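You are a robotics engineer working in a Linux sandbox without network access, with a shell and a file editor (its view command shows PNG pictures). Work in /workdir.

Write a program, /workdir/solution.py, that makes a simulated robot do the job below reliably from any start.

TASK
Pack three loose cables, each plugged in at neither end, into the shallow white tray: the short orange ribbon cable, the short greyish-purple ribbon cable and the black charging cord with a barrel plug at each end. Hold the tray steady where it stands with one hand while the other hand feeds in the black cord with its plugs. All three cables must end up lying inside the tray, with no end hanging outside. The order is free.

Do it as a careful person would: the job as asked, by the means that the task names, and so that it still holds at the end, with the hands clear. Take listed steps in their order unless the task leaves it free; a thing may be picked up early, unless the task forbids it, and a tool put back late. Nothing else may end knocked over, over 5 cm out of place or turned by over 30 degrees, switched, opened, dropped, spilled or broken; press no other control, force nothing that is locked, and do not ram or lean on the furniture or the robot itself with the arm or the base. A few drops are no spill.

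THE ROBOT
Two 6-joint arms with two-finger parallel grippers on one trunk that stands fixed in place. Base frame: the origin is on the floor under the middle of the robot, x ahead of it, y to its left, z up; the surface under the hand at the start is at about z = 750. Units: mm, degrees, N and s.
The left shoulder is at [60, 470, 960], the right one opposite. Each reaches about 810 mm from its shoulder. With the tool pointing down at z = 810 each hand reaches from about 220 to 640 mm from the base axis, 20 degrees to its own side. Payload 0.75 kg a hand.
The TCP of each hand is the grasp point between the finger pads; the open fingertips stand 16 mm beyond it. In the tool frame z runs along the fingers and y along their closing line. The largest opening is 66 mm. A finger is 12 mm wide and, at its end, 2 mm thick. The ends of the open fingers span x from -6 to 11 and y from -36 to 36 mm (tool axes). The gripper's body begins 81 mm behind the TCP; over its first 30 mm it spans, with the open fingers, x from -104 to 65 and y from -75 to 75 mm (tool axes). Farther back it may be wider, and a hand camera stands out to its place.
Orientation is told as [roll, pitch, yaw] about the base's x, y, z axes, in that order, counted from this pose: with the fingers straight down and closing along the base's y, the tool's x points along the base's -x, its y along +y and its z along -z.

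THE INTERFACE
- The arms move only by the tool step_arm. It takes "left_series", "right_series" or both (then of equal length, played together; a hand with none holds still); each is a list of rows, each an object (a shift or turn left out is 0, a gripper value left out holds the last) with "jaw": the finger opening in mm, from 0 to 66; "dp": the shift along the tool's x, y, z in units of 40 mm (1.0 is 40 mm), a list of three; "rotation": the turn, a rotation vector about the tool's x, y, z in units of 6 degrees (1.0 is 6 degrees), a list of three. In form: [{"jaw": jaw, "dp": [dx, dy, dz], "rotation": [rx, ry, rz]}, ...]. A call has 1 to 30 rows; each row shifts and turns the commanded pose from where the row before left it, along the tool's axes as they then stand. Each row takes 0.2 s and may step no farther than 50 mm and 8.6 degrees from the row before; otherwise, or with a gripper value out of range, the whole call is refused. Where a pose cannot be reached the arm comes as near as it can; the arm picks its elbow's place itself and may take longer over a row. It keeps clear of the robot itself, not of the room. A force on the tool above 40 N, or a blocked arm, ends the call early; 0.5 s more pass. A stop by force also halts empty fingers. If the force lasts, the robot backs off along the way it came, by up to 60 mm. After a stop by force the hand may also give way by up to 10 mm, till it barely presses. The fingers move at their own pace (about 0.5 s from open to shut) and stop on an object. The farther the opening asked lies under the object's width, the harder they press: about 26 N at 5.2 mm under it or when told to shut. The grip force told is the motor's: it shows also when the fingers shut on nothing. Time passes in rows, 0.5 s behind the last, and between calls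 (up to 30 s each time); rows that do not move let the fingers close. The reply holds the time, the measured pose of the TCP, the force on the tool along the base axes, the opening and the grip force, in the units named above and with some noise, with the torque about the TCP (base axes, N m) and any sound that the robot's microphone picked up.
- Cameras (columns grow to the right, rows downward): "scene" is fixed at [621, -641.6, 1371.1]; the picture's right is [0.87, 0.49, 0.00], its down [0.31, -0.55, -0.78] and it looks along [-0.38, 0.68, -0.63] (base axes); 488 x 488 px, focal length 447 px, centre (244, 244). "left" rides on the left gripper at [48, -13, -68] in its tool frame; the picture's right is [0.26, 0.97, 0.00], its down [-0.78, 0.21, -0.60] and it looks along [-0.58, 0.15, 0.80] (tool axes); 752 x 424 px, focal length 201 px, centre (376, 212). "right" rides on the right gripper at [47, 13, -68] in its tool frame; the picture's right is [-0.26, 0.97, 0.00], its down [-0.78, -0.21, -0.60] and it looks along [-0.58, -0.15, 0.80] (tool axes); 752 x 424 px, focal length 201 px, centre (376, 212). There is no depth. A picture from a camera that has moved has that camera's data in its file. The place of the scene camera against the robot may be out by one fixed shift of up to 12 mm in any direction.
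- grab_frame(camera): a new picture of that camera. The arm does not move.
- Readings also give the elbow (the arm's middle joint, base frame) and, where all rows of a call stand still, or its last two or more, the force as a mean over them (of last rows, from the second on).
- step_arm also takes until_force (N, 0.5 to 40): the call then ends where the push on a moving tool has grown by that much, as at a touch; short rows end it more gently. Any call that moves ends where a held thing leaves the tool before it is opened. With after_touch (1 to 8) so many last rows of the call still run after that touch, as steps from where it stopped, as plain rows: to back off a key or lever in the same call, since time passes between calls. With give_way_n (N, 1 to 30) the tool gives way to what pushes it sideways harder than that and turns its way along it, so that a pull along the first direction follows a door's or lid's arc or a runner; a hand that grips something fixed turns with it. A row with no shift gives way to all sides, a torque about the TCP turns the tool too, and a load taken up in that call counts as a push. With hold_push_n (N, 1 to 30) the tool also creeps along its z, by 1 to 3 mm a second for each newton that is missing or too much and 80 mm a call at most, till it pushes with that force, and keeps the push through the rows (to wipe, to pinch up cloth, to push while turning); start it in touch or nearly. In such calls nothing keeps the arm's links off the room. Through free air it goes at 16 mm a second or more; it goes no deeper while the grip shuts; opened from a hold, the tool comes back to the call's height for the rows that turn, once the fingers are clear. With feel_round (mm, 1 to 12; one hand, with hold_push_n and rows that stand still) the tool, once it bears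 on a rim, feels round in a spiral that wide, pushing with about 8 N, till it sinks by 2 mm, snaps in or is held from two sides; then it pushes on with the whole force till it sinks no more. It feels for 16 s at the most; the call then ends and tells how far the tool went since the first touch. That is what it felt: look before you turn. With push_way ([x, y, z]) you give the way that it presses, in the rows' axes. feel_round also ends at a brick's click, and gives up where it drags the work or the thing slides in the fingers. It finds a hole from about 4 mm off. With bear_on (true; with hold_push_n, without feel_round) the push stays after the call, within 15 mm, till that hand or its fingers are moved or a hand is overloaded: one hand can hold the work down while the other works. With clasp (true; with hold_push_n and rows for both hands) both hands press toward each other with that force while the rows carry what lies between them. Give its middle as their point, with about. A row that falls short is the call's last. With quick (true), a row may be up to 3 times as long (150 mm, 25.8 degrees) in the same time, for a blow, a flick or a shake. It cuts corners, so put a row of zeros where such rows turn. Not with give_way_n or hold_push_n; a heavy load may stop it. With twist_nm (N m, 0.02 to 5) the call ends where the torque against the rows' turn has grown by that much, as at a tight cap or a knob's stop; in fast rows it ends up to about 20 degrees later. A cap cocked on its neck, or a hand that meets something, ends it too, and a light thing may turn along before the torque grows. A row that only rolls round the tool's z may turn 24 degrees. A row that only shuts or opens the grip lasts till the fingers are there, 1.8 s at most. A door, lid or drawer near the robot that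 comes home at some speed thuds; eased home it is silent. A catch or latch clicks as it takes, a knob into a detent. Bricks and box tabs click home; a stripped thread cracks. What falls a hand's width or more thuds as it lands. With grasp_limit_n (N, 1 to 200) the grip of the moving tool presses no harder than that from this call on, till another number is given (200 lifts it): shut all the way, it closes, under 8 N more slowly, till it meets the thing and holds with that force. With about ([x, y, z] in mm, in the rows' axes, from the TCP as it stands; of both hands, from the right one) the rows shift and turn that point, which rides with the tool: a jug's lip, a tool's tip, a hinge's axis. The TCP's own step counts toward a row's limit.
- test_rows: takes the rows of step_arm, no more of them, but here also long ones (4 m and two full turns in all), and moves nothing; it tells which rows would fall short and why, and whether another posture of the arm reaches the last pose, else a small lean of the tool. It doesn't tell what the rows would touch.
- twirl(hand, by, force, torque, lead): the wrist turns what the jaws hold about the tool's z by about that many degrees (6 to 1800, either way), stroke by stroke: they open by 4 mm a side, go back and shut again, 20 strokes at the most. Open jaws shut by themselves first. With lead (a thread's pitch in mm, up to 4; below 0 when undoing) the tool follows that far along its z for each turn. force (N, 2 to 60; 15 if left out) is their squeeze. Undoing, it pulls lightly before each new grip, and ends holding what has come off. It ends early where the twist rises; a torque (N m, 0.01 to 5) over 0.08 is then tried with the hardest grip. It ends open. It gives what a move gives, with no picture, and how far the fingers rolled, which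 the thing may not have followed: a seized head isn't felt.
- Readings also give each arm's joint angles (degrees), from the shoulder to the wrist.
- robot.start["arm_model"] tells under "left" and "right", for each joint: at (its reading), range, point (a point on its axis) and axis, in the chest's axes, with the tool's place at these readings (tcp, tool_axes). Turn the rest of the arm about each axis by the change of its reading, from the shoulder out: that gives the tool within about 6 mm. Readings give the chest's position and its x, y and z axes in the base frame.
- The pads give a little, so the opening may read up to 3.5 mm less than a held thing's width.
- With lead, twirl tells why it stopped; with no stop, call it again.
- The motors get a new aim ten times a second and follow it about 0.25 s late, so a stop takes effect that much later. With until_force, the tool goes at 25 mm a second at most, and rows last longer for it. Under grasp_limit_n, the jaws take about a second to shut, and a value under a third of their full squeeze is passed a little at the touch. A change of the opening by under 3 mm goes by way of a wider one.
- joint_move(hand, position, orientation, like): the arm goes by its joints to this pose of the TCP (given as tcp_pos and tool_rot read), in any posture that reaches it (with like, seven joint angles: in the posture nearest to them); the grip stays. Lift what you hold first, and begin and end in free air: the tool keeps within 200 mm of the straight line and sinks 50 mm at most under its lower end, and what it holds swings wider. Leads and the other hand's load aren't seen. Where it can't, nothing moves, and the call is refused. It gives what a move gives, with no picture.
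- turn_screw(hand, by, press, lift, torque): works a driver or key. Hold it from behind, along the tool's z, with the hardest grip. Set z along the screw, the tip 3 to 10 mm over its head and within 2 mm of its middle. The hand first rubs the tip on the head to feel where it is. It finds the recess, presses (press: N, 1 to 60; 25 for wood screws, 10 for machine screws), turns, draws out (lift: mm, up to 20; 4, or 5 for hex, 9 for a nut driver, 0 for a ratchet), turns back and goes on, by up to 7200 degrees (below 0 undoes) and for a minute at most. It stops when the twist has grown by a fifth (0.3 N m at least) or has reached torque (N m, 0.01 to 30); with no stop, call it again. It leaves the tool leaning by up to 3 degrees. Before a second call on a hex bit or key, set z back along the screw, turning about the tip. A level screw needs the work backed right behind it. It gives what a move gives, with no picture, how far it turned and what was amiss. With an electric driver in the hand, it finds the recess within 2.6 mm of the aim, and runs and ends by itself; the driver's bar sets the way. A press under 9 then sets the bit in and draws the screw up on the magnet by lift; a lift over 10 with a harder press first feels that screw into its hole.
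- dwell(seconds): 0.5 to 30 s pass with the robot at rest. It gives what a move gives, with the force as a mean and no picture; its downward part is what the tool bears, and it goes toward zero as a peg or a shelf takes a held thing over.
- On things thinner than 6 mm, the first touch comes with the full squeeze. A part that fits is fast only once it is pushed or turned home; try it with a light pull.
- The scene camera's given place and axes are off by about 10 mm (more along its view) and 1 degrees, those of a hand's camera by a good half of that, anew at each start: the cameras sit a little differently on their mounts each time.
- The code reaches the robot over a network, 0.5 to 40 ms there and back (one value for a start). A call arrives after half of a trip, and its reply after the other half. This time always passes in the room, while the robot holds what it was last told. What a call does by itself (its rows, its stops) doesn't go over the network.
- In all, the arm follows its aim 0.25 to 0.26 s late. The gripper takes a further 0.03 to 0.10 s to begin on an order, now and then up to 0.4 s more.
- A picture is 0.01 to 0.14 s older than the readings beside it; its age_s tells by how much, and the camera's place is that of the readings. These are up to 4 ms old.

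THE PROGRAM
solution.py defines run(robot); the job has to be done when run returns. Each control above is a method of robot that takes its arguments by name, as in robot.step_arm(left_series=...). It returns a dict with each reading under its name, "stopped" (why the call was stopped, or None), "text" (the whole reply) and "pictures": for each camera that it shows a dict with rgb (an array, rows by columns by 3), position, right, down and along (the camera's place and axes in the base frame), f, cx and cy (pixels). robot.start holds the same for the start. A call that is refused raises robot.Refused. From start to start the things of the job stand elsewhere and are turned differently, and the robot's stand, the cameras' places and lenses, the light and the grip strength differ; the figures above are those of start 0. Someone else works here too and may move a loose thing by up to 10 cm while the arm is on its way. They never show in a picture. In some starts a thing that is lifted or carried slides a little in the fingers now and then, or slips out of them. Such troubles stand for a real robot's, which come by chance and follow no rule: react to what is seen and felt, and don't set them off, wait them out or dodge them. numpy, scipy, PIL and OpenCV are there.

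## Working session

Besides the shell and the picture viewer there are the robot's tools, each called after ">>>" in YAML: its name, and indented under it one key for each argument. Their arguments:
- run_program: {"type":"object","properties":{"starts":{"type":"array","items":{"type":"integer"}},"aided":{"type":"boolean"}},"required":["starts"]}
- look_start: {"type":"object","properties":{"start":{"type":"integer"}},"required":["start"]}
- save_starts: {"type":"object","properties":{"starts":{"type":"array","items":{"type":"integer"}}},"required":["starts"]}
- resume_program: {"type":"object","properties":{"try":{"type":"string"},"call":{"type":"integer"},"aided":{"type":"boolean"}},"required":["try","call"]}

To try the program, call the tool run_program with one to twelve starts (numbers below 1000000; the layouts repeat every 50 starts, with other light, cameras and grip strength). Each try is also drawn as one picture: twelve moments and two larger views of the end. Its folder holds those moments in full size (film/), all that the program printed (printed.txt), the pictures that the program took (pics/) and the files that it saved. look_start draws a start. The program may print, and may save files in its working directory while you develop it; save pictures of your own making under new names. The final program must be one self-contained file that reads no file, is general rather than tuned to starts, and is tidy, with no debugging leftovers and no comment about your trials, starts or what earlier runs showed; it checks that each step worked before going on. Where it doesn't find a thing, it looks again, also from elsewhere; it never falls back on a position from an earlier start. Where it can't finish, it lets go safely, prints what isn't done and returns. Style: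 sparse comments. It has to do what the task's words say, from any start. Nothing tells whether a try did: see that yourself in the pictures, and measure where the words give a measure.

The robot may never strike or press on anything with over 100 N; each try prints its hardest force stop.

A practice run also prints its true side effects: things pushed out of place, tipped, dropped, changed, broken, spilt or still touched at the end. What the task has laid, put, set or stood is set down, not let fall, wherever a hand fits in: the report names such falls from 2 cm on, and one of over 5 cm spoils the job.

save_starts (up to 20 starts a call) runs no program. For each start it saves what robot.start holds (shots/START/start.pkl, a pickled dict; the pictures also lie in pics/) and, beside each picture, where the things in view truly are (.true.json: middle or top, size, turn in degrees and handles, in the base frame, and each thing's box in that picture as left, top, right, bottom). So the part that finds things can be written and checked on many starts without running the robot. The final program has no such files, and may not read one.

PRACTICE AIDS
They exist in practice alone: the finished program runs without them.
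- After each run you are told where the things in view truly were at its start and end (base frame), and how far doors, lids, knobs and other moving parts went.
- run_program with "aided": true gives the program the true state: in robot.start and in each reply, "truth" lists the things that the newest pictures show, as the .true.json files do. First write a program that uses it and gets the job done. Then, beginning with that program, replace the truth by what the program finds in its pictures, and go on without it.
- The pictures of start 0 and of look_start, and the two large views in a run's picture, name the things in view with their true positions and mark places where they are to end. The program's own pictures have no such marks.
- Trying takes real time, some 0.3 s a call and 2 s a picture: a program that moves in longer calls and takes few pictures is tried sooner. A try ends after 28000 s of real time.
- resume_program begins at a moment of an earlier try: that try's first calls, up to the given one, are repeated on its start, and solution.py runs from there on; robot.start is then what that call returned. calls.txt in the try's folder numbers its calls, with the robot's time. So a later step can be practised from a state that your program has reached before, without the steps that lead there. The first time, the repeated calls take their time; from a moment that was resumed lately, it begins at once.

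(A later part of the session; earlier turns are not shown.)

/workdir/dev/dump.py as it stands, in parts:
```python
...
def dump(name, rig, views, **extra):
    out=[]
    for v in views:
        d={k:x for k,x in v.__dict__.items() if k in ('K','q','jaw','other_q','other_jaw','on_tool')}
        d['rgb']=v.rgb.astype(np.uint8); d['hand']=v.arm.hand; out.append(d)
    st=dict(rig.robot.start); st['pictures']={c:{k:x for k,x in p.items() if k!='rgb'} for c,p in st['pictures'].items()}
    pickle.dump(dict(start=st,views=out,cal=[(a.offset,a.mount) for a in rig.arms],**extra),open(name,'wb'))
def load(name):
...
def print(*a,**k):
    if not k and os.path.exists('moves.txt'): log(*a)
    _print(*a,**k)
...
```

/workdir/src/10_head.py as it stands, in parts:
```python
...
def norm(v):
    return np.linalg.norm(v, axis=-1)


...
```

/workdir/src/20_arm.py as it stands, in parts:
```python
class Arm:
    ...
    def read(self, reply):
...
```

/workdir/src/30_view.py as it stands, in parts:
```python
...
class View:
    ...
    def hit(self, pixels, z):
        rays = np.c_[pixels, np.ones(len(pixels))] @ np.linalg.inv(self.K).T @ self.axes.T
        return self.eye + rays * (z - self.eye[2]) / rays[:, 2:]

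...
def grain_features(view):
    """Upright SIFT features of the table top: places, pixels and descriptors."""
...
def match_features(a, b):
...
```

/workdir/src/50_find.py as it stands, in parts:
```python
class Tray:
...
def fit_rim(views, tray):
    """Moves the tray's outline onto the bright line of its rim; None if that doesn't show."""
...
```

View /workdir/v/s.png

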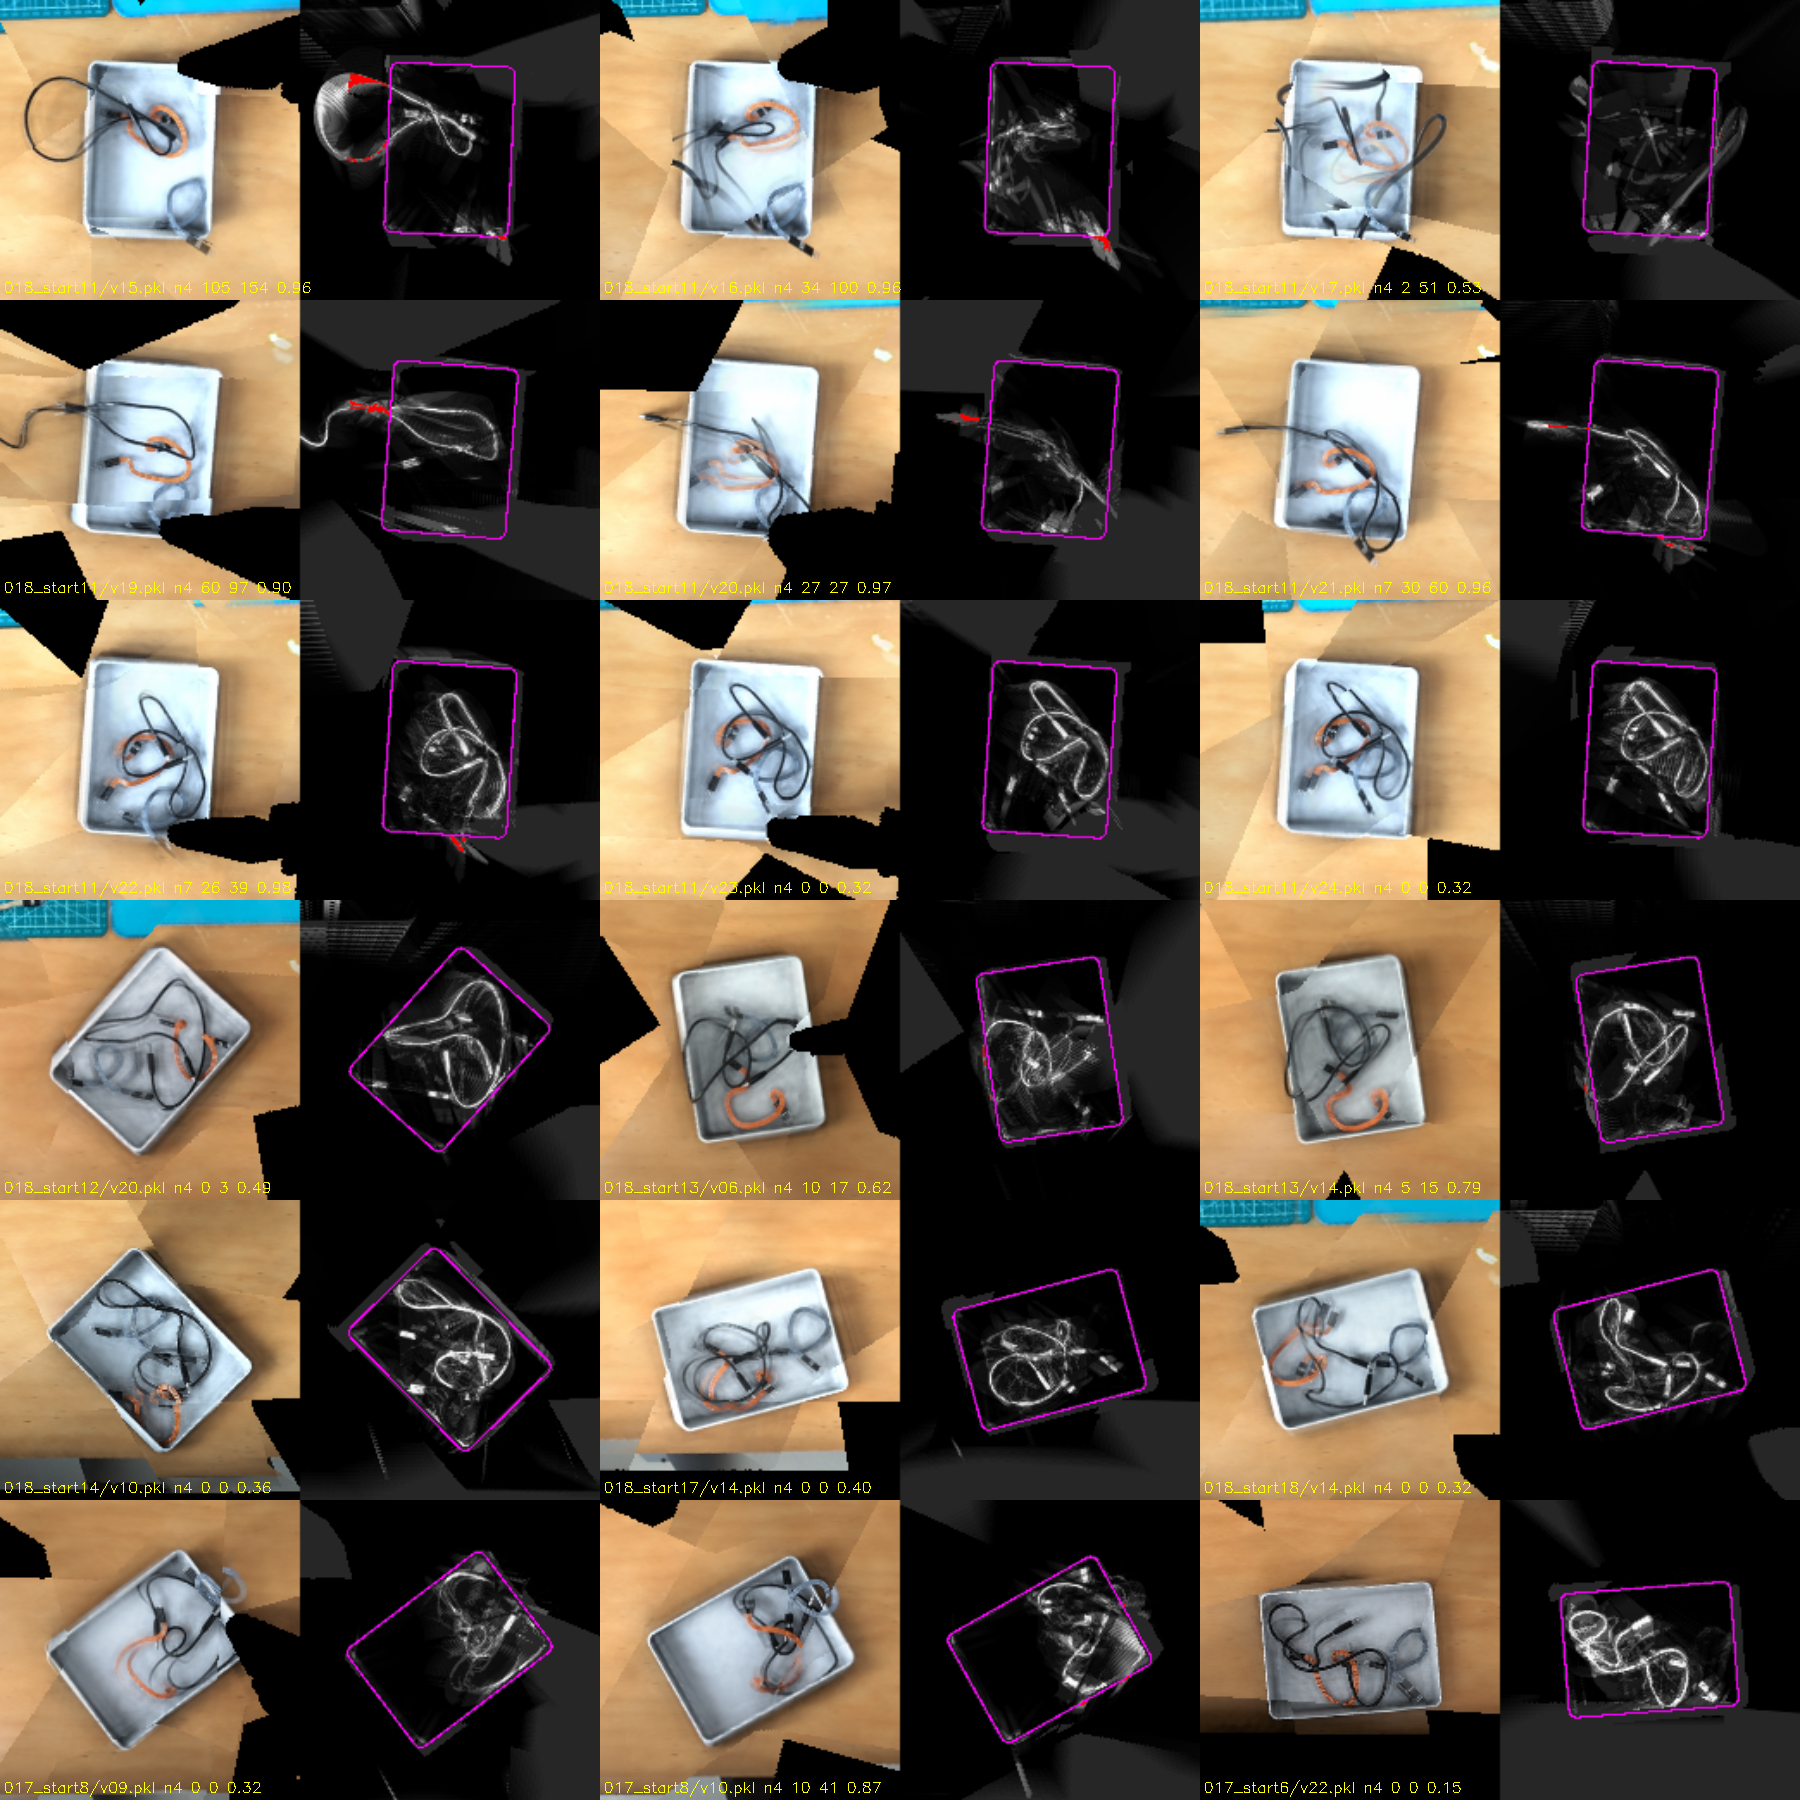

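```bash
cd /workdir; cat > dev/t_ag.py <<'E'
import sys,glob
exec(''.join(open(f).read() for f in sorted(glob.glob('/workdir/src/*.py')))+open('/workdir/dev/dump.py').read())
for f in sys.argv[1:]:
    rig,V,D=load(f); tray=Tray(*D['tray']); out=[]
    for v in V:
        t=fit_rim([v],tray); out.append('  -  ' if t is None else str(np.r_[(t.centre-tray.centre)[:2],t.yaw-tray.yaw]))
    print(f[5:],*out)
    Fs=[grain_features(v) for v in V]; out=[]
    for i in range(len(V)):
        for j in range(i):
            m=match_features(Fs[i],Fs[j])
            if m is None: continue
            p,q=V[i].hit(m[0],750),V[j].hit(m[1],750); k=norm(p-tray.centre)<170
            if k.sum()>5: out.append('%d%d:%s'%(i,j,np.median((p-q)[k,:2],0)))
    print('     ',*out)
E
python3 dev/t_ag.py runs/018_start11/v1[59].pkl runs/018_start11/v2[0-4].pkl runs/018_start12/v20.pkl runs/018_start13/v06.pkl runs/018_start13/v14.pkl runs/018_start14/v10.pkl runs/017_start8/v09.pkl runs/017_start8/v10.pkl; sed -n '/^40[0-9] /p;/^41[0-9] /p' runs/018_start11/moves.txt
```

```text
018_start11/v15.pkl   -   [ 1.7 -0.1  0.2] [-1.2 -2.2  0.3] [-0.9  0.9  0.4]
      10:[ 2.1 -0.4] 31:[-2.6  0.3] 32:[35.  65.4]
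018_start11/v19.pkl   -   [-0.2 -0.4 -0.4]   -   [ 0.6 -0.6  0.4]
      10:[-0.7 -0.5] 20:[0.2 0.8] 21:[1.1 1.2] 30:[ 0.6 -0.5] 32:[ 0.1 -1.2]
018_start11/v20.pkl   -   [ 0.5 -1.4 -0.2] [0.3 0.6 0.4] [-0.1 -0.3 -0.1]
      20:[-0.1  0.1] 21:[0.1 1.8] 30:[-0.7 -0.7] 31:[-0.7  1.1] 32:[-0.8 -0.9]
018_start11/v21.pkl   -   [-0.5 -0.1 -0.1] [ 0.9 -1.8  0.8] [-0.2  0.3 -0. ]   -     -   [2.9 1.2 0.2]
      31:[1.3 0.3] 32:[-0.6  2.8] 40:[-0.6 -1.3] 41:[-0.3 -1.7] 42:[-1.4 -0.2] 43:[-1.2 -2.4] 50:[-0.4  0.8] 51:[0.9 1.8] 52:[-0.5  3.4] 53:[1.  0.8] 54:[0.4 2.4] 60:[1.2 0.8] 62:[3.  3.9] 63:[2.8 0.1] 64:[1.9 2.2] 65:[ 1.6 -0.1]
018_start11/v22.pkl [ 0.3  0.5 -0.1] [-0.1  0.2 -0.2] [ 0.3 -1.3 -0.6] [-0.1 -0.4 -0.3]   -     -     -  
      10:[-0.6 -0.6] 20:[-0.2 -1.6] 21:[ 0.3 -1.5] 30:[-0.5 -1.4] 31:[ 0.1 -1. ] 32:[-0.3  0.4] 41:[ 0.3 -0.9] 42:[-0.2  0.6] 43:[ 0.2 -0.2] 50:[1.3 0.9] 53:[1.7 2.2] 61:[-0.   0.5] 62:[-0.3  1.8] 64:[-0.4  1.3]
018_start11/v23.pkl [-0.4 -1.  -0.5]   -   [1.5 0.2 0.4]   -  
      20:[2.6 1.7] 21:[1.7 0.5] 30:[0.2 0.5] 31:[-0.5 -0.6] 32:[-2.1 -1.1]
018_start11/v24.pkl [-0.4 -0.   0.2] [-0.   1.   0.3] [ 0.5 -0.5  0.1] [-0.7 -0.8 -0.3]
      10:[1.3 1.5] 30:[-0.3 -1.2] 31:[-1.  -3.1] 32:[-1.3 -0.1]
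018_start12/v20.pkl [ 0.9 -1.1 -0. ] [-0.6  1.1 -0.2] [-0.8 -0.8  0.1] [0.5 0.6 0.2]
      20:[-2.1  0.2] 21:[-0.4 -2.1] 30:[-0.  2.] 31:[ 0.8 -0.5] 32:[1.8 2. ]
018_start13/v06.pkl [-0.4  0.6  0.2] [ 0.8 -0.5 -0.3] [-0.4  0.4  0.5] [ 0.  -0.4 -0.8]
      10:[0.7 0.6] 20:[-0.8  1. ] 21:[-1.5  0.3] 30:[1.2 0.4]
018_start13/v14.pkl [ 0.3 -0.6 -0.2] [-0.7  0.4  0.1] [ 0.7  0.6 -0.3] [ 0.1  0.2 -0.6]
      20:[0.9 1.1] 21:[1.2 0. ] 30:[0.7 0.8] 31:[ 1.5 -0.1] 32:[ 0.1 -0.9]
018_start14/v10.pkl   -   [-0.5  0.5 -0.2] [-0.6  0.7  0.5] [-0.1 -1.1  0.2]
      31:[-0.  -0.6] 32:[ 0.1 -1.3]
017_start8/v09.pkl [-0.8  1.1 -0.4] [ 0.6 -1.7 -0. ] [-0.7  0.4 -0.1] [ 2.5  0.1 -0.6]
      10:[ 0.6 -1.7] 21:[-1.   1.4] 32:[1.8 0.1]
017_start8/v10.pkl [ 0.2 -0.5  0. ] [ 0.5 -0.3 -0.1] [-0.3  0.5 -0.2] [-0.6 -0.5 -0.1]
      10:[1.1 0.2] 20:[-1.   0.3] 21:[-1.6  0.2] 30:[-0.8  0.1] 31:[-2.  0.]
401 l 53 goal [373.2  50.7 766.3] err [ 1.4 -4.2  3.2] F [ 5.6 -4.9  5.3] w 5.6  
402 l 2 goal [373.2  50.7 766.3] err [-0.3 -3.4  0.4] F [-10.    9.8   3.9] w 17.5  
403 l 5 goal [374.6  51.6 782.2] err [ 4.3 -3.1  3.3] F [-3.7  2.3 -8.8] w 17.5  
404 l 5 goal [382.8  57.1 818. ] err [ 5.4 -2.8  4.3] F [ 0.9 -0.8 -8.1] w 17.5  
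405 l 6 goal [362.5  82.4 873.5] err [ 2.3 -1.6  1.9] F [ 16.7 -17.4  -0.3] w 0.1  
408 l 43 goal [393.6 168.9 826. ] err [-0.2 -2.4 -1.9] F [14.  -5.6 -6.5] w 0.1  
410 l 14 goal [393.5  87.6 873.5] err [ 2.5 -4.1  3.5] F [-6.1  8.   0.7] w 0.1  
412 l 12 goal [446.  145.6 822.6] err [ 3.8 -2.4  2.9] F [-22.6   9.4   0.5] w 0.1  
414 r 2 goal [307.1  53.2 767.6] err [-0.6  2.6 -0.3] F [-1.6 -1.2  3. ] w 17.3  
415 r 5 goal [306.9  49.4 783.1] err [ 0.2 -0.  -3.4] F [  6.7  10.3 -12.4] w 17.3  
416 r 5 goal [305.5  27.  818. ] err [-1.8  0.9 -0.1] F [  7.2  10.3 -11.4] w 17.3  
417 r 22 goal [ 340. -280.  930.] err [-0.9 -1.2 -0. ] F [11.   7.6 -3. ] w 17.3  
418 l 16 goal [395.8  70.9 873.6] err [ 2.2 -2.2  2.6] F [ 16.7 -20.7   0.2] w 0.1  
```

```bash
cd /workdir && wc -l src/*.py dev/dump.py && cat src/10_head.py src/20_arm.py src/25_shape.py src/30_view.py
```

```text
   80 src/10_head.py
  136 src/20_arm.py
   56 src/25_shape.py
  188 src/30_view.py
  236 src/40_rig.py
   92 src/45_look.py
  108 src/50_find.py
  163 src/55_trace.py
  172 src/58_scene.py
   62 src/60_carry.py
   51 src/65_hold.py
  452 src/70_job.py
   13 src/90_run.py
  161 dev/dump.py
 1970 total
"""Packs two ribbon cables and a charging cord into a tray.

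All lengths are mm in the base frame. A pose is (point, axes) of a hand's fingertips.
"""
from collections import namedtuple
from contextlib import suppress
from itertools import product

import cv2
import numpy as np
from scipy import ndimage
from scipy.optimize import least_squares
from scipy.spatial import cKDTree
from scipy.spatial.transform import Rotation

TABLE = 750.0
TIP = 16.0
JAW = 17.0
HANDS = ('left', 'right')
JOINTS = [0, 1, 3, 4, 5, 6]
DOWN = np.diag([-1.0, 1.0, -1.0])
UP = np.array([0.0, 0.0, 1.0])
STILL = {'dp': [0, 0, 0]}


class Trouble(Exception):
    """A step could not be done."""


class Stuck(Trouble):
    """A ribbon hangs on the fingers."""


def turn(v):
    return Rotation.from_rotvec(v).as_matrix()


def turn_of(R):
    return Rotation.from_matrix(R).as_rotvec()


def rpy(roll, pitch, yaw):
    return Rotation.from_euler('xyz', [roll, pitch, yaw], degrees=True).as_matrix() @ DOWN


def norm(v):
    return np.linalg.norm(v, axis=-1)


def unit(v):
    v = np.asarray(v, float)
    return v / (norm(v)[..., None] + 1e-9)


def wrap(degrees):
    return (degrees + 180.0) % 360.0 - 180.0


def heading(v):
    return np.degrees(np.arctan2(v[..., 1], v[..., 0]))


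def way(degrees):
    a = np.radians(degrees)
    return np.stack([np.cos(a), np.sin(a), 0 * a], -1)


def at_height(p, z):
    return np.array([p[0], p[1], z], float)


def run_length(points):
    return np.r_[0.0, np.cumsum(norm(np.diff(points, axis=0)))]


def resample(points, step):
    s = run_length(points)
    t = np.linspace(0, s[-1], max(2, int(round(s[-1] / step)) + 1))
    return np.stack([np.interp(t, s, c) for c in np.asarray(points).T], -1)


class Arm:
    """Kinematics of one arm, with its calibrated joint offsets and friction."""

    def __init__(self, start, hand):
        model = start['arm_model'][hand]
        chest = np.array(start['chest position'])
        self.hand = hand
        self.side = 1.0 if hand == 'left' else -1.0
        self.zero = np.radians(np.array(model['at'])[JOINTS])
        self.limits = np.radians(np.array(model['range'])[JOINTS])
        self.points = np.array(model['point'])[JOINTS] + chest
        self.axes = unit(np.array(model['axis'])[JOINTS])
        self.axes0 = Rotation.from_matrix(np.array(model['tool_axes']).T).as_matrix()
        self.tip0 = np.array(model['tcp']) + chest + TIP * self.axes0[:, 2]
        self.shoulder = self.points[1]
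        self.upper = norm(self.points[2] - self.points[1])
        self.fore = norm(self.points[4] - self.points[2])
        self.tool = norm(self.tip0 - self.points[4])
        self.cross = np.array([np.cross(a, np.eye(3)).T for a in self.axes])
        self.cross2 = self.cross @ self.cross
        self.offset = np.zeros(6)
        self.mount = np.zeros(6)
        self.lag = np.radians([[-0.2, -0.9, -0.4, -0.2, -0.35, -0.25], [0.2, 0.55, 0.6, 0.2, 0.25, 0.25]])
        self.run = np.zeros(6)
        self.read(start)
        self.resync()
        self.camera = self.camera_place(start['pictures'][hand])

    def forward(self, q):
        """Fingertip point, tool axes, Jacobian and joint places."""
        a = (q - self.zero)[:, None, None]
        turns = np.eye(3) + np.sin(a) * self.cross + (1 - np.cos(a)) * self.cross2
        R, t, axes, points = np.eye(3), np.zeros(3), [], []
        for Q, axis, c in zip(turns, self.axes, self.points):
            axes.append(R @ axis)
            points.append(R @ c + t)
            t, R = t + R @ (c - Q @ c), R @ Q
        p, axes, points = R @ self.tip0 + t, np.array(axes), np.array(points)
        return p, R @ self.axes0, np.vstack([np.cross(axes, p - points).T, axes.T]), points

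    def inverse(self, p, R, q):
        for _ in range(40):
            now, axes, J, _ = self.forward(q)
            error = np.r_[(p - now) / 300, turn_of(R @ axes.T)]
            if norm(error) < 1e-5:
                return q
            J = np.vstack([J[:3] / 300, J[3:]])
            step = np.linalg.solve(J.T @ J + 1e-5 * np.eye(6), J.T @ error)
            q = q + step * min(1.0, 0.4 / np.abs(step).max())
        return None

    def solve(self, p, R):
        """Elbow-up, wrist-down joint angles for many poses at once; NaN where out of reach."""
        p, R = np.broadcast_arrays(np.asarray(p, float)[..., None], R)
        d = p[..., 0] - self.tool * R[..., 2] - self.shoulder
        azimuth = np.arctan2(d[..., 1], d[..., 0])
        reach, bend = norm(d), np.arctan2(60, 300)
        with np.errstate(invalid='ignore'):
            inner = np.arccos((self.upper ** 2 + reach ** 2 - self.fore ** 2) / (2 * self.upper * reach))
            elbow = np.arccos((reach ** 2 - self.upper ** 2 - self.fore ** 2) / (2 * self.upper * self.fore))
        lean = np.arctan2(norm(d[..., :2]), d[..., 2]) - inner
        out = way(np.degrees(azimuth))
        across = np.cross(UP, out)
        fore = np.sin(lean + elbow)[..., None] * out + np.cos(lean + elbow)[..., None] * UP
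        under = np.cross(across, fore)
        z = R[..., 2]
        roll = np.arctan2(-(z * across).sum(-1), (z * under).sum(-1))
        hinge = np.cos(roll)[..., None] * across + np.sin(roll)[..., None] * under
        spin = np.arctan2((hinge * R[..., 0]).sum(-1), (hinge * R[..., 1]).sum(-1))
        pitch = np.arccos(np.clip((z * fore).sum(-1), -1, 1))
        s = -self.side
        return np.stack([s * azimuth, lean - bend, elbow + bend, -s * roll, pitch, s * spin], -1)

    def strain(self, q):
        """0 for an easy posture, rising toward the joints' limits; inf beyond them."""
        q = np.degrees(q)
        margins = np.stack([0.65 * (q[..., 2] - 36), 165 - q[..., 2], 1.3 * (69 - q[..., 1]), 122 - q[..., 4],
                            q[..., 4] - 8, 2 * (130 - np.abs(q[..., 3])), 2 * (171 - np.abs(q[..., 5]))], -1)
        margins = np.nan_to_num(margins, nan=-1.0)
        cost = np.maximum(0, 1 - margins / 22) ** 2 + 3 * np.maximum(0, 1 - margins / 9) ** 2
        return np.where(margins.min(-1) < 0, np.inf, cost.sum(-1))

    def read(self, reply):
        h = self.hand
        R = rpy(*reply[h + '_tool_rot'])
        rough = np.radians(np.array(reply[h + '_joint angles'])[JOINTS])
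        self.told = (np.array(reply[h + '_tcp_pos'], float), R)
        fine = self.inverse(self.told[0] + TIP * R[:, 2], R, rough)
        self.q = rough if fine is None or np.abs(fine - rough).max() > 0.02 else fine
        self.force = np.array(reply[h + '_force'])
        self.width = reply[h + '_gripper_width']
        self.grip = reply[h + '_grip_force']

    def camera_place(self, picture):
        axes = Rotation.from_matrix(np.array([picture[k] for k in ('right', 'down', 'along')]).T).as_matrix()
        p, R = self.forward(self.q)[:2]
        return R.T @ (np.array(picture['position']) - p), R.T @ axes

    def resync(self):
        self.command = self.told
        self.aim = self.q.copy()
        self.push, self.bias = np.zeros((2, 6))

    def pose(self):
        return self.forward(self.q + self.offset)[:2]

    def goal(self):
        return self.forward(self.aim + self.offset)[:2]

    def lags(self, q):
        """How far each joint trails when it runs down and up; the shoulder trails more the farther out it works."""
        out = self.upper * np.sin(q[1] + 0.2) + self.fore * np.sin(q[1] + q[2])
        return self.lag - np.outer([0.028, 0.01], np.eye(6)[1]) * np.clip((out - 200) / 370, 0, 1.1) ** 2

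    def learn_lag(self):
        """Learns from a move through free air. The robot shortens rows that near itself, and the command with them."""
        if norm(self.pose()[0] - self.goal()[0]) > 13:
            self.rows_to(self.q, self.push)
            return
        error = self.aim + self.push + self.bias - self.q - self.lags(self.aim)
        for j in np.flatnonzero(np.abs(self.run) > 0.015):
            up = int(self.run[j] > 0)
            self.lag[up, j] = np.clip(self.lag[up, j] + 0.35 * error[up, j], *((-0.03, 0.0), (0.0, 0.02))[up])

    def rows_to(self, aim, push):
        """The rows that take the commanded pose to these joint readings, led by push."""
        self.aim, self.push = aim, push
        p, R = self.forward(aim + push + self.bias)[:2]
        p = p - TIP * R[:, 2]
        (p0, R0), self.command = self.command, (p, R)
        spin = turn_of(R0.T @ R)
        n = int(max(norm(p - p0) / 46, np.degrees(norm(spin)) / 8.2)) + 1
        return [{'dp': ((R0 @ turn(spin * i / n)).T @ (p - p0) / (40 * n)).tolist(),
                 'rotation': (np.degrees(spin) / (6 * n)).tolist()} for i in range(n)]


def box(x, y, z):
    return np.array([[a, b, c] for a in x for b in y for c in z], float)


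def hand_solids(jaw, bulge=24):
    """Convex parts of a gripper as corner points, from the fingertips in tool axes."""
    solids = [box((-32, 32), (-77, 77), (-115, -87)), box((-33, 33), (-33, 33), (-235, -110)),
              box((-113, -30), (-30, 30), (-157, -100)), box((25, 66), (-24, 24), (-106, -78))]
    for s in (-1, 1):
        y = s * jaw / 2
        solids.append(np.vstack([box((-3, 8), (y, y + s * 3), (0,)), box((-17, 19), (y, y + s * 17), (-38,)),
                                 box((-25, 26), (y, y + s * bulge), (-57, -90))]))
    return solids


def finger_edges(jaw):
    """Points on the outer edges of both fingers."""
    return np.vstack([box((-3 - 0.37 * d, 8 + 0.29 * d), np.array([-1, 1]) * (jaw / 2 + 3 + 0.37 * d), (-d,))
                      for d in range(0, 41, 5)])


def hand_balls(jaw):
    """Balls (x, y, z, radius) that cover a gripper, in the same axes."""
    balls = [(0, y, -101, 27) for y in (-58, -30, 0, 30, 58)]
    balls += [(0, 0, z, 38) for z in (-135, -175, -215)]
    balls += [(x, y, z, 27) for x, z in ((-88, -124), (-55, -134)) for y in (-8, 8)]
    balls += [(50, y, -92, 16) for y in (-10, 10)]
    for s in (-1, 1):
        y = s * jaw / 2
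        balls += [(2, y + s * 2, -7, 7), (2, y + s * 5, -20, 13), (1, y + s * 9, -37, 20)]
        balls += [(x, y + s * 12, -64, 20) for x in (-10, 12)]
    return np.array(balls, float)


def balls_at(p, R, jaw):
    balls = hand_balls(jaw)
    return np.asarray(p)[..., None, :] + balls[:, :3] @ np.swapaxes(R, -1, -2), balls[:, 3]


def forearm_balls(arm, q):
    points = arm.forward(q)[3]
    t = np.linspace(0, 1, 8)[:, None]
    return points[2] * (1 - t) + points[4] * t, np.full(8, 36.0)


def slab_gap(centres, radii):
    """Distance to the plate that the arms stand on."""
    d = np.stack([centres[..., 0] - 177, centres[..., 2] - 835], -1)
    return (norm(np.maximum(d, 0)) - radii).min(-1)


def gap_between(a, b):
    squares = (a[0] ** 2).sum(-1)[..., None] + (b[0] ** 2).sum(-1) - 2 * a[0] @ b[0].T
    return (np.sqrt(squares.clip(0)) - a[1][:, None] - b[1]).min((-1, -2))


class Grid:
    """A top-down raster; columns run along x and rows along y."""

    def __init__(self, low, high, step):
        self.low, self.step = np.array(low[:2], float), step
        self.size = tuple(int(n) for n in np.ceil((np.array(high[:2]) - self.low) / step))

    def world(self, cells):
        return self.low + np.asarray(cells) * self.step

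    def cells(self, points):
        return (np.asarray(points)[..., :2] - self.low) / self.step

    def points(self, z):
        rows, columns = np.mgrid[:self.size[1], :self.size[0]]
        return np.dstack([self.world(np.dstack([columns, rows])), np.full(rows.shape, z)])

    def where(self, mask):
        return self.world(np.argwhere(mask)[:, ::-1])


class View:
    """A hand camera's picture, with its calibrated place and the pixels that the arms leave free."""

    def __init__(self, picture, arm, other):
        self.rgb = np.asarray(picture['rgb'], np.float32)
        f = picture['f']
        self.K = np.array([[f, 0, picture['cx'] - 0.5], [0, f, picture['cy'] - 0.5], [0, 0, 1]])
        self.arm, self.other = arm, other
        self.q, self.jaw, self.other_q, self.other_jaw = arm.q, arm.width, other.q, other.width
        self.on_tool = arm.camera_place(picture)
        self.place(arm.offset, arm.mount)
        self.mask_arms()

    def place(self, offset, mount):
        p, R = self.arm.forward(self.q + offset)[:2]
        self.tool = (p, R)
        self.eye = p + R @ (self.on_tool[0] + mount[:3])
        self.axes = R @ turn(mount[3:]) @ self.on_tool[1]

    def mask_arms(self):
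        p, R = self.tool
        solids = [p + s @ R.T for s in hand_solids(self.jaw, 30)[-2:]]
        p, R, _, joints = self.other.forward(self.other_q + self.other.offset)
        solids += [p + s @ R.T for s in hand_solids(self.other_jaw)]
        cube = box(*[(-34, 34)] * 3)
        solids += [np.vstack([joints[i] + cube, joints[j] + cube]) for i, j in ((1, 2), (2, 4))]
        solids.append(box((-100, 178), (-700, 700), (768, 835)))
        hidden = np.zeros(self.rgb.shape[:2], np.uint8)
        for solid in solids:
            c = (solid - self.eye) @ self.axes
            front, back = c[c[:, 2] > 4], c[c[:, 2] <= 4]
            if len(front) == 0:
                continue
            cuts = [a + (b - a) * (a[2] - 4) / (a[2] - b[2]) for a in front for b in back]
            c = np.vstack([front] + cuts) @ self.K.T
            cv2.fillConvexPoly(hidden, cv2.convexHull((c[:, :2] / c[:, 2:]).astype(np.int32)), 1)
        self.free = cv2.dilate(hidden, disc(4)) == 0
        self.on_tray = np.zeros_like(self.free)

    def outline(self, tray):
        pixels = self.project(np.vstack([tray.sides(-2, z) for z in (TABLE + 1, tray.RIM)]))
        inside = np.zeros(self.free.shape, np.uint8)
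        if (pixels != -99).all():
            cv2.fillConvexPoly(inside, cv2.convexHull(pixels.astype(np.int32)), 1)
        self.on_tray = (inside > 0) & self.free

    def project(self, points):
        c = (points - self.eye) @ self.axes @ self.K.T
        return np.where(c[..., 2:] > 10, c[..., :2] / np.maximum(c[..., 2:], 10), -99.0)

    def hit(self, pixels, z):
        rays = np.c_[pixels, np.ones(len(pixels))] @ np.linalg.inv(self.K).T @ self.axes.T
        return self.eye + rays * (z - self.eye[2]) / rays[:, 2:]

    def nearness(self):
        """For each pixel, one over the table's distance along the camera's axis."""
        rows, columns = np.indices(self.rgb.shape[:2], np.float32)
        a, b, c = self.axes[2] @ np.linalg.inv(self.K) / (TABLE - self.eye[2])
        return (a * columns + b * rows + c).astype(np.float32)

    def sample(self, image, points):
        """The image's values at these points, NaN where they aren't seen."""
        uv = self.project(points)
        return ndimage.map_coordinates(image, [uv[..., 1], uv[..., 0]], order=1, cval=np.nan)

    def flatten(self, image, grid, z, outside=np.nan):
        plane = np.c_[np.eye(3)[:, :2] * grid.step, at_height(grid.low, z) - self.eye]
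        H = self.K @ self.axes.T @ plane
        flat = cv2.warpPerspective(image, H, grid.size, flags=cv2.INTER_LINEAR | cv2.WARP_INVERSE_MAP,
                                   borderValue=(outside,) * 3)
        depth = H[2, 0] * np.arange(grid.size[0]) + H[2, 1] * np.arange(grid.size[1])[:, None] + H[2, 2]
        flat[depth < 10] = outside
        return flat

    def masked(self, image):
        return np.where(self.free, image, np.nan).astype(np.float32)


def disc(radius):
    return cv2.getStructuringElement(cv2.MORPH_ELLIPSE, (2 * radius + 1, 2 * radius + 1))


def blur(image, mask, sigma):
    mask = mask.astype(np.float32)
    return (cv2.GaussianBlur(np.nan_to_num(image) * mask, (0, 0), sigma)
            / (cv2.GaussianBlur(mask, (0, 0), sigma) + 1e-4))


def grain_features(view):
    """Upright SIFT features of the table top: places, pixels and descriptors."""
    grid = Grid((170, view.eye[1] - 380), (680, view.eye[1] + 380), 1.0)
    top = view.rgb.max(2)
    coloured = ((top - view.rgb.min(2) > 0.2 * top) & (top > 45)).astype(np.uint8)
    grey = np.where(cv2.erode(coloured, disc(2)) > 0, np.log(view.rgb.mean(2) + 5), np.nan)
    grey = view.flatten(view.masked(grey), grid, TABLE)
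    seen = np.isfinite(grey) & (norm(grid.points(TABLE) - view.eye) < 460)
    detail = blur(grey, seen, 1.2) - blur(grey, seen, 8)
    detail = detail / np.sqrt(blur(detail ** 2, seen, 14) + 0.004 ** 2) * seen
    image = np.clip(128 + 40 * detail, 0, 255).astype(np.uint8)
    sift = cv2.SIFT_create(nfeatures=2500, contrastThreshold=0.02)
    keys = {k.pt: k for k in sift.detect(image, cv2.erode(seen.astype(np.uint8), disc(5)))}
    if len(keys) < 20:
        return None
    for key in keys.values():
        key.angle = 0
    keys, descriptors = sift.compute(image, list(keys.values()))
    places = grid.world([k.pt for k in keys])
    pixels = view.project(np.c_[places, np.full(len(places), TABLE)])
    return places.astype(np.float32), pixels, unit(descriptors).astype(np.float32)


def match_features(a, b):
    if a is None or b is None:
        return None
    likeness = a[2] @ b[2].T
    for k in (0, 1):
        likeness[np.abs(a[0][:, None, k] - b[0][None, :, k]) > 80] = 0
    rows = np.arange(len(likeness))
    best = likeness.argmax(1)
    first = likeness[rows, best].copy()
    likeness[rows, best] = 0
    rows = rows[1 - first < 0.55 * (1 - likeness.max(1))]
    if len(rows) < 14:
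        return None
    agree = cv2.findHomography(a[0][rows], b[0][best[rows]], cv2.RANSAC, 2.0)[1]
    rows = rows[agree[:, 0] > 0]
    if len(rows) < 14:
        return None
    rows = rows[np.linspace(0, len(rows) - 1, min(len(rows), 60)).astype(int)]
    return a[1][rows], b[1][best[rows]]


def calibrate(views, arms):
    """Fits joint offsets and camera mounts so that all views agree on the table; returns the misfit."""
    for view in views:
        if not hasattr(view, 'features'):
            view.features = grain_features(view)
    pairs = [(a, b, match_features(a.features, b.features)) for i, a in enumerate(views) for b in views[:i]]
    pairs = [p for p in pairs if p[2] is not None]
    if any(sum(arm in (a.arm, b.arm) for a, b, _ in pairs) < 12 for arm in arms):
        return np.inf
    spread = np.tile(np.r_[np.radians([0.8, 0.4, 0.4, 3, 1.5, 2.5]), 5, 5, 5, np.radians([0.5] * 3)], 2)

    def misfit(x):
        x = (x * spread).reshape(2, 2, 6)
        for view in views:
            view.place(*x[arms.index(view.arm)])
        errors = []
        for a, b, (u, v) in pairs:
            p, q = a.hit(u, TABLE), b.hit(v, TABLE)
            errors.append((p - q)[:, :2] * (500 / (norm(p - a.eye) + norm(q - b.eye)))[:, None])
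        return np.vstack(errors).ravel()

    x = np.zeros(24)
    for _ in range(8):
        r = misfit(x)
        J = np.array([(misfit(x + 1e-3 * e) - r) / 1e-3 for e in np.eye(24)]).T
        w = 0.1 / (1 + (r / max(0.7, 2 * np.median(np.abs(r)))) ** 2)
        x = x - np.linalg.solve(J.T @ (J * w[:, None]) + np.eye(24), J.T @ (r * w) + x)
    error = np.median(norm(misfit(x).reshape(-1, 2)))
    for arm, (offset, mount) in zip(arms, (x * spread).reshape(2, 2, 6)):
        arm.offset, arm.mount = offset, mount
    for view in views:
        view.mask_arms()
    return error
```

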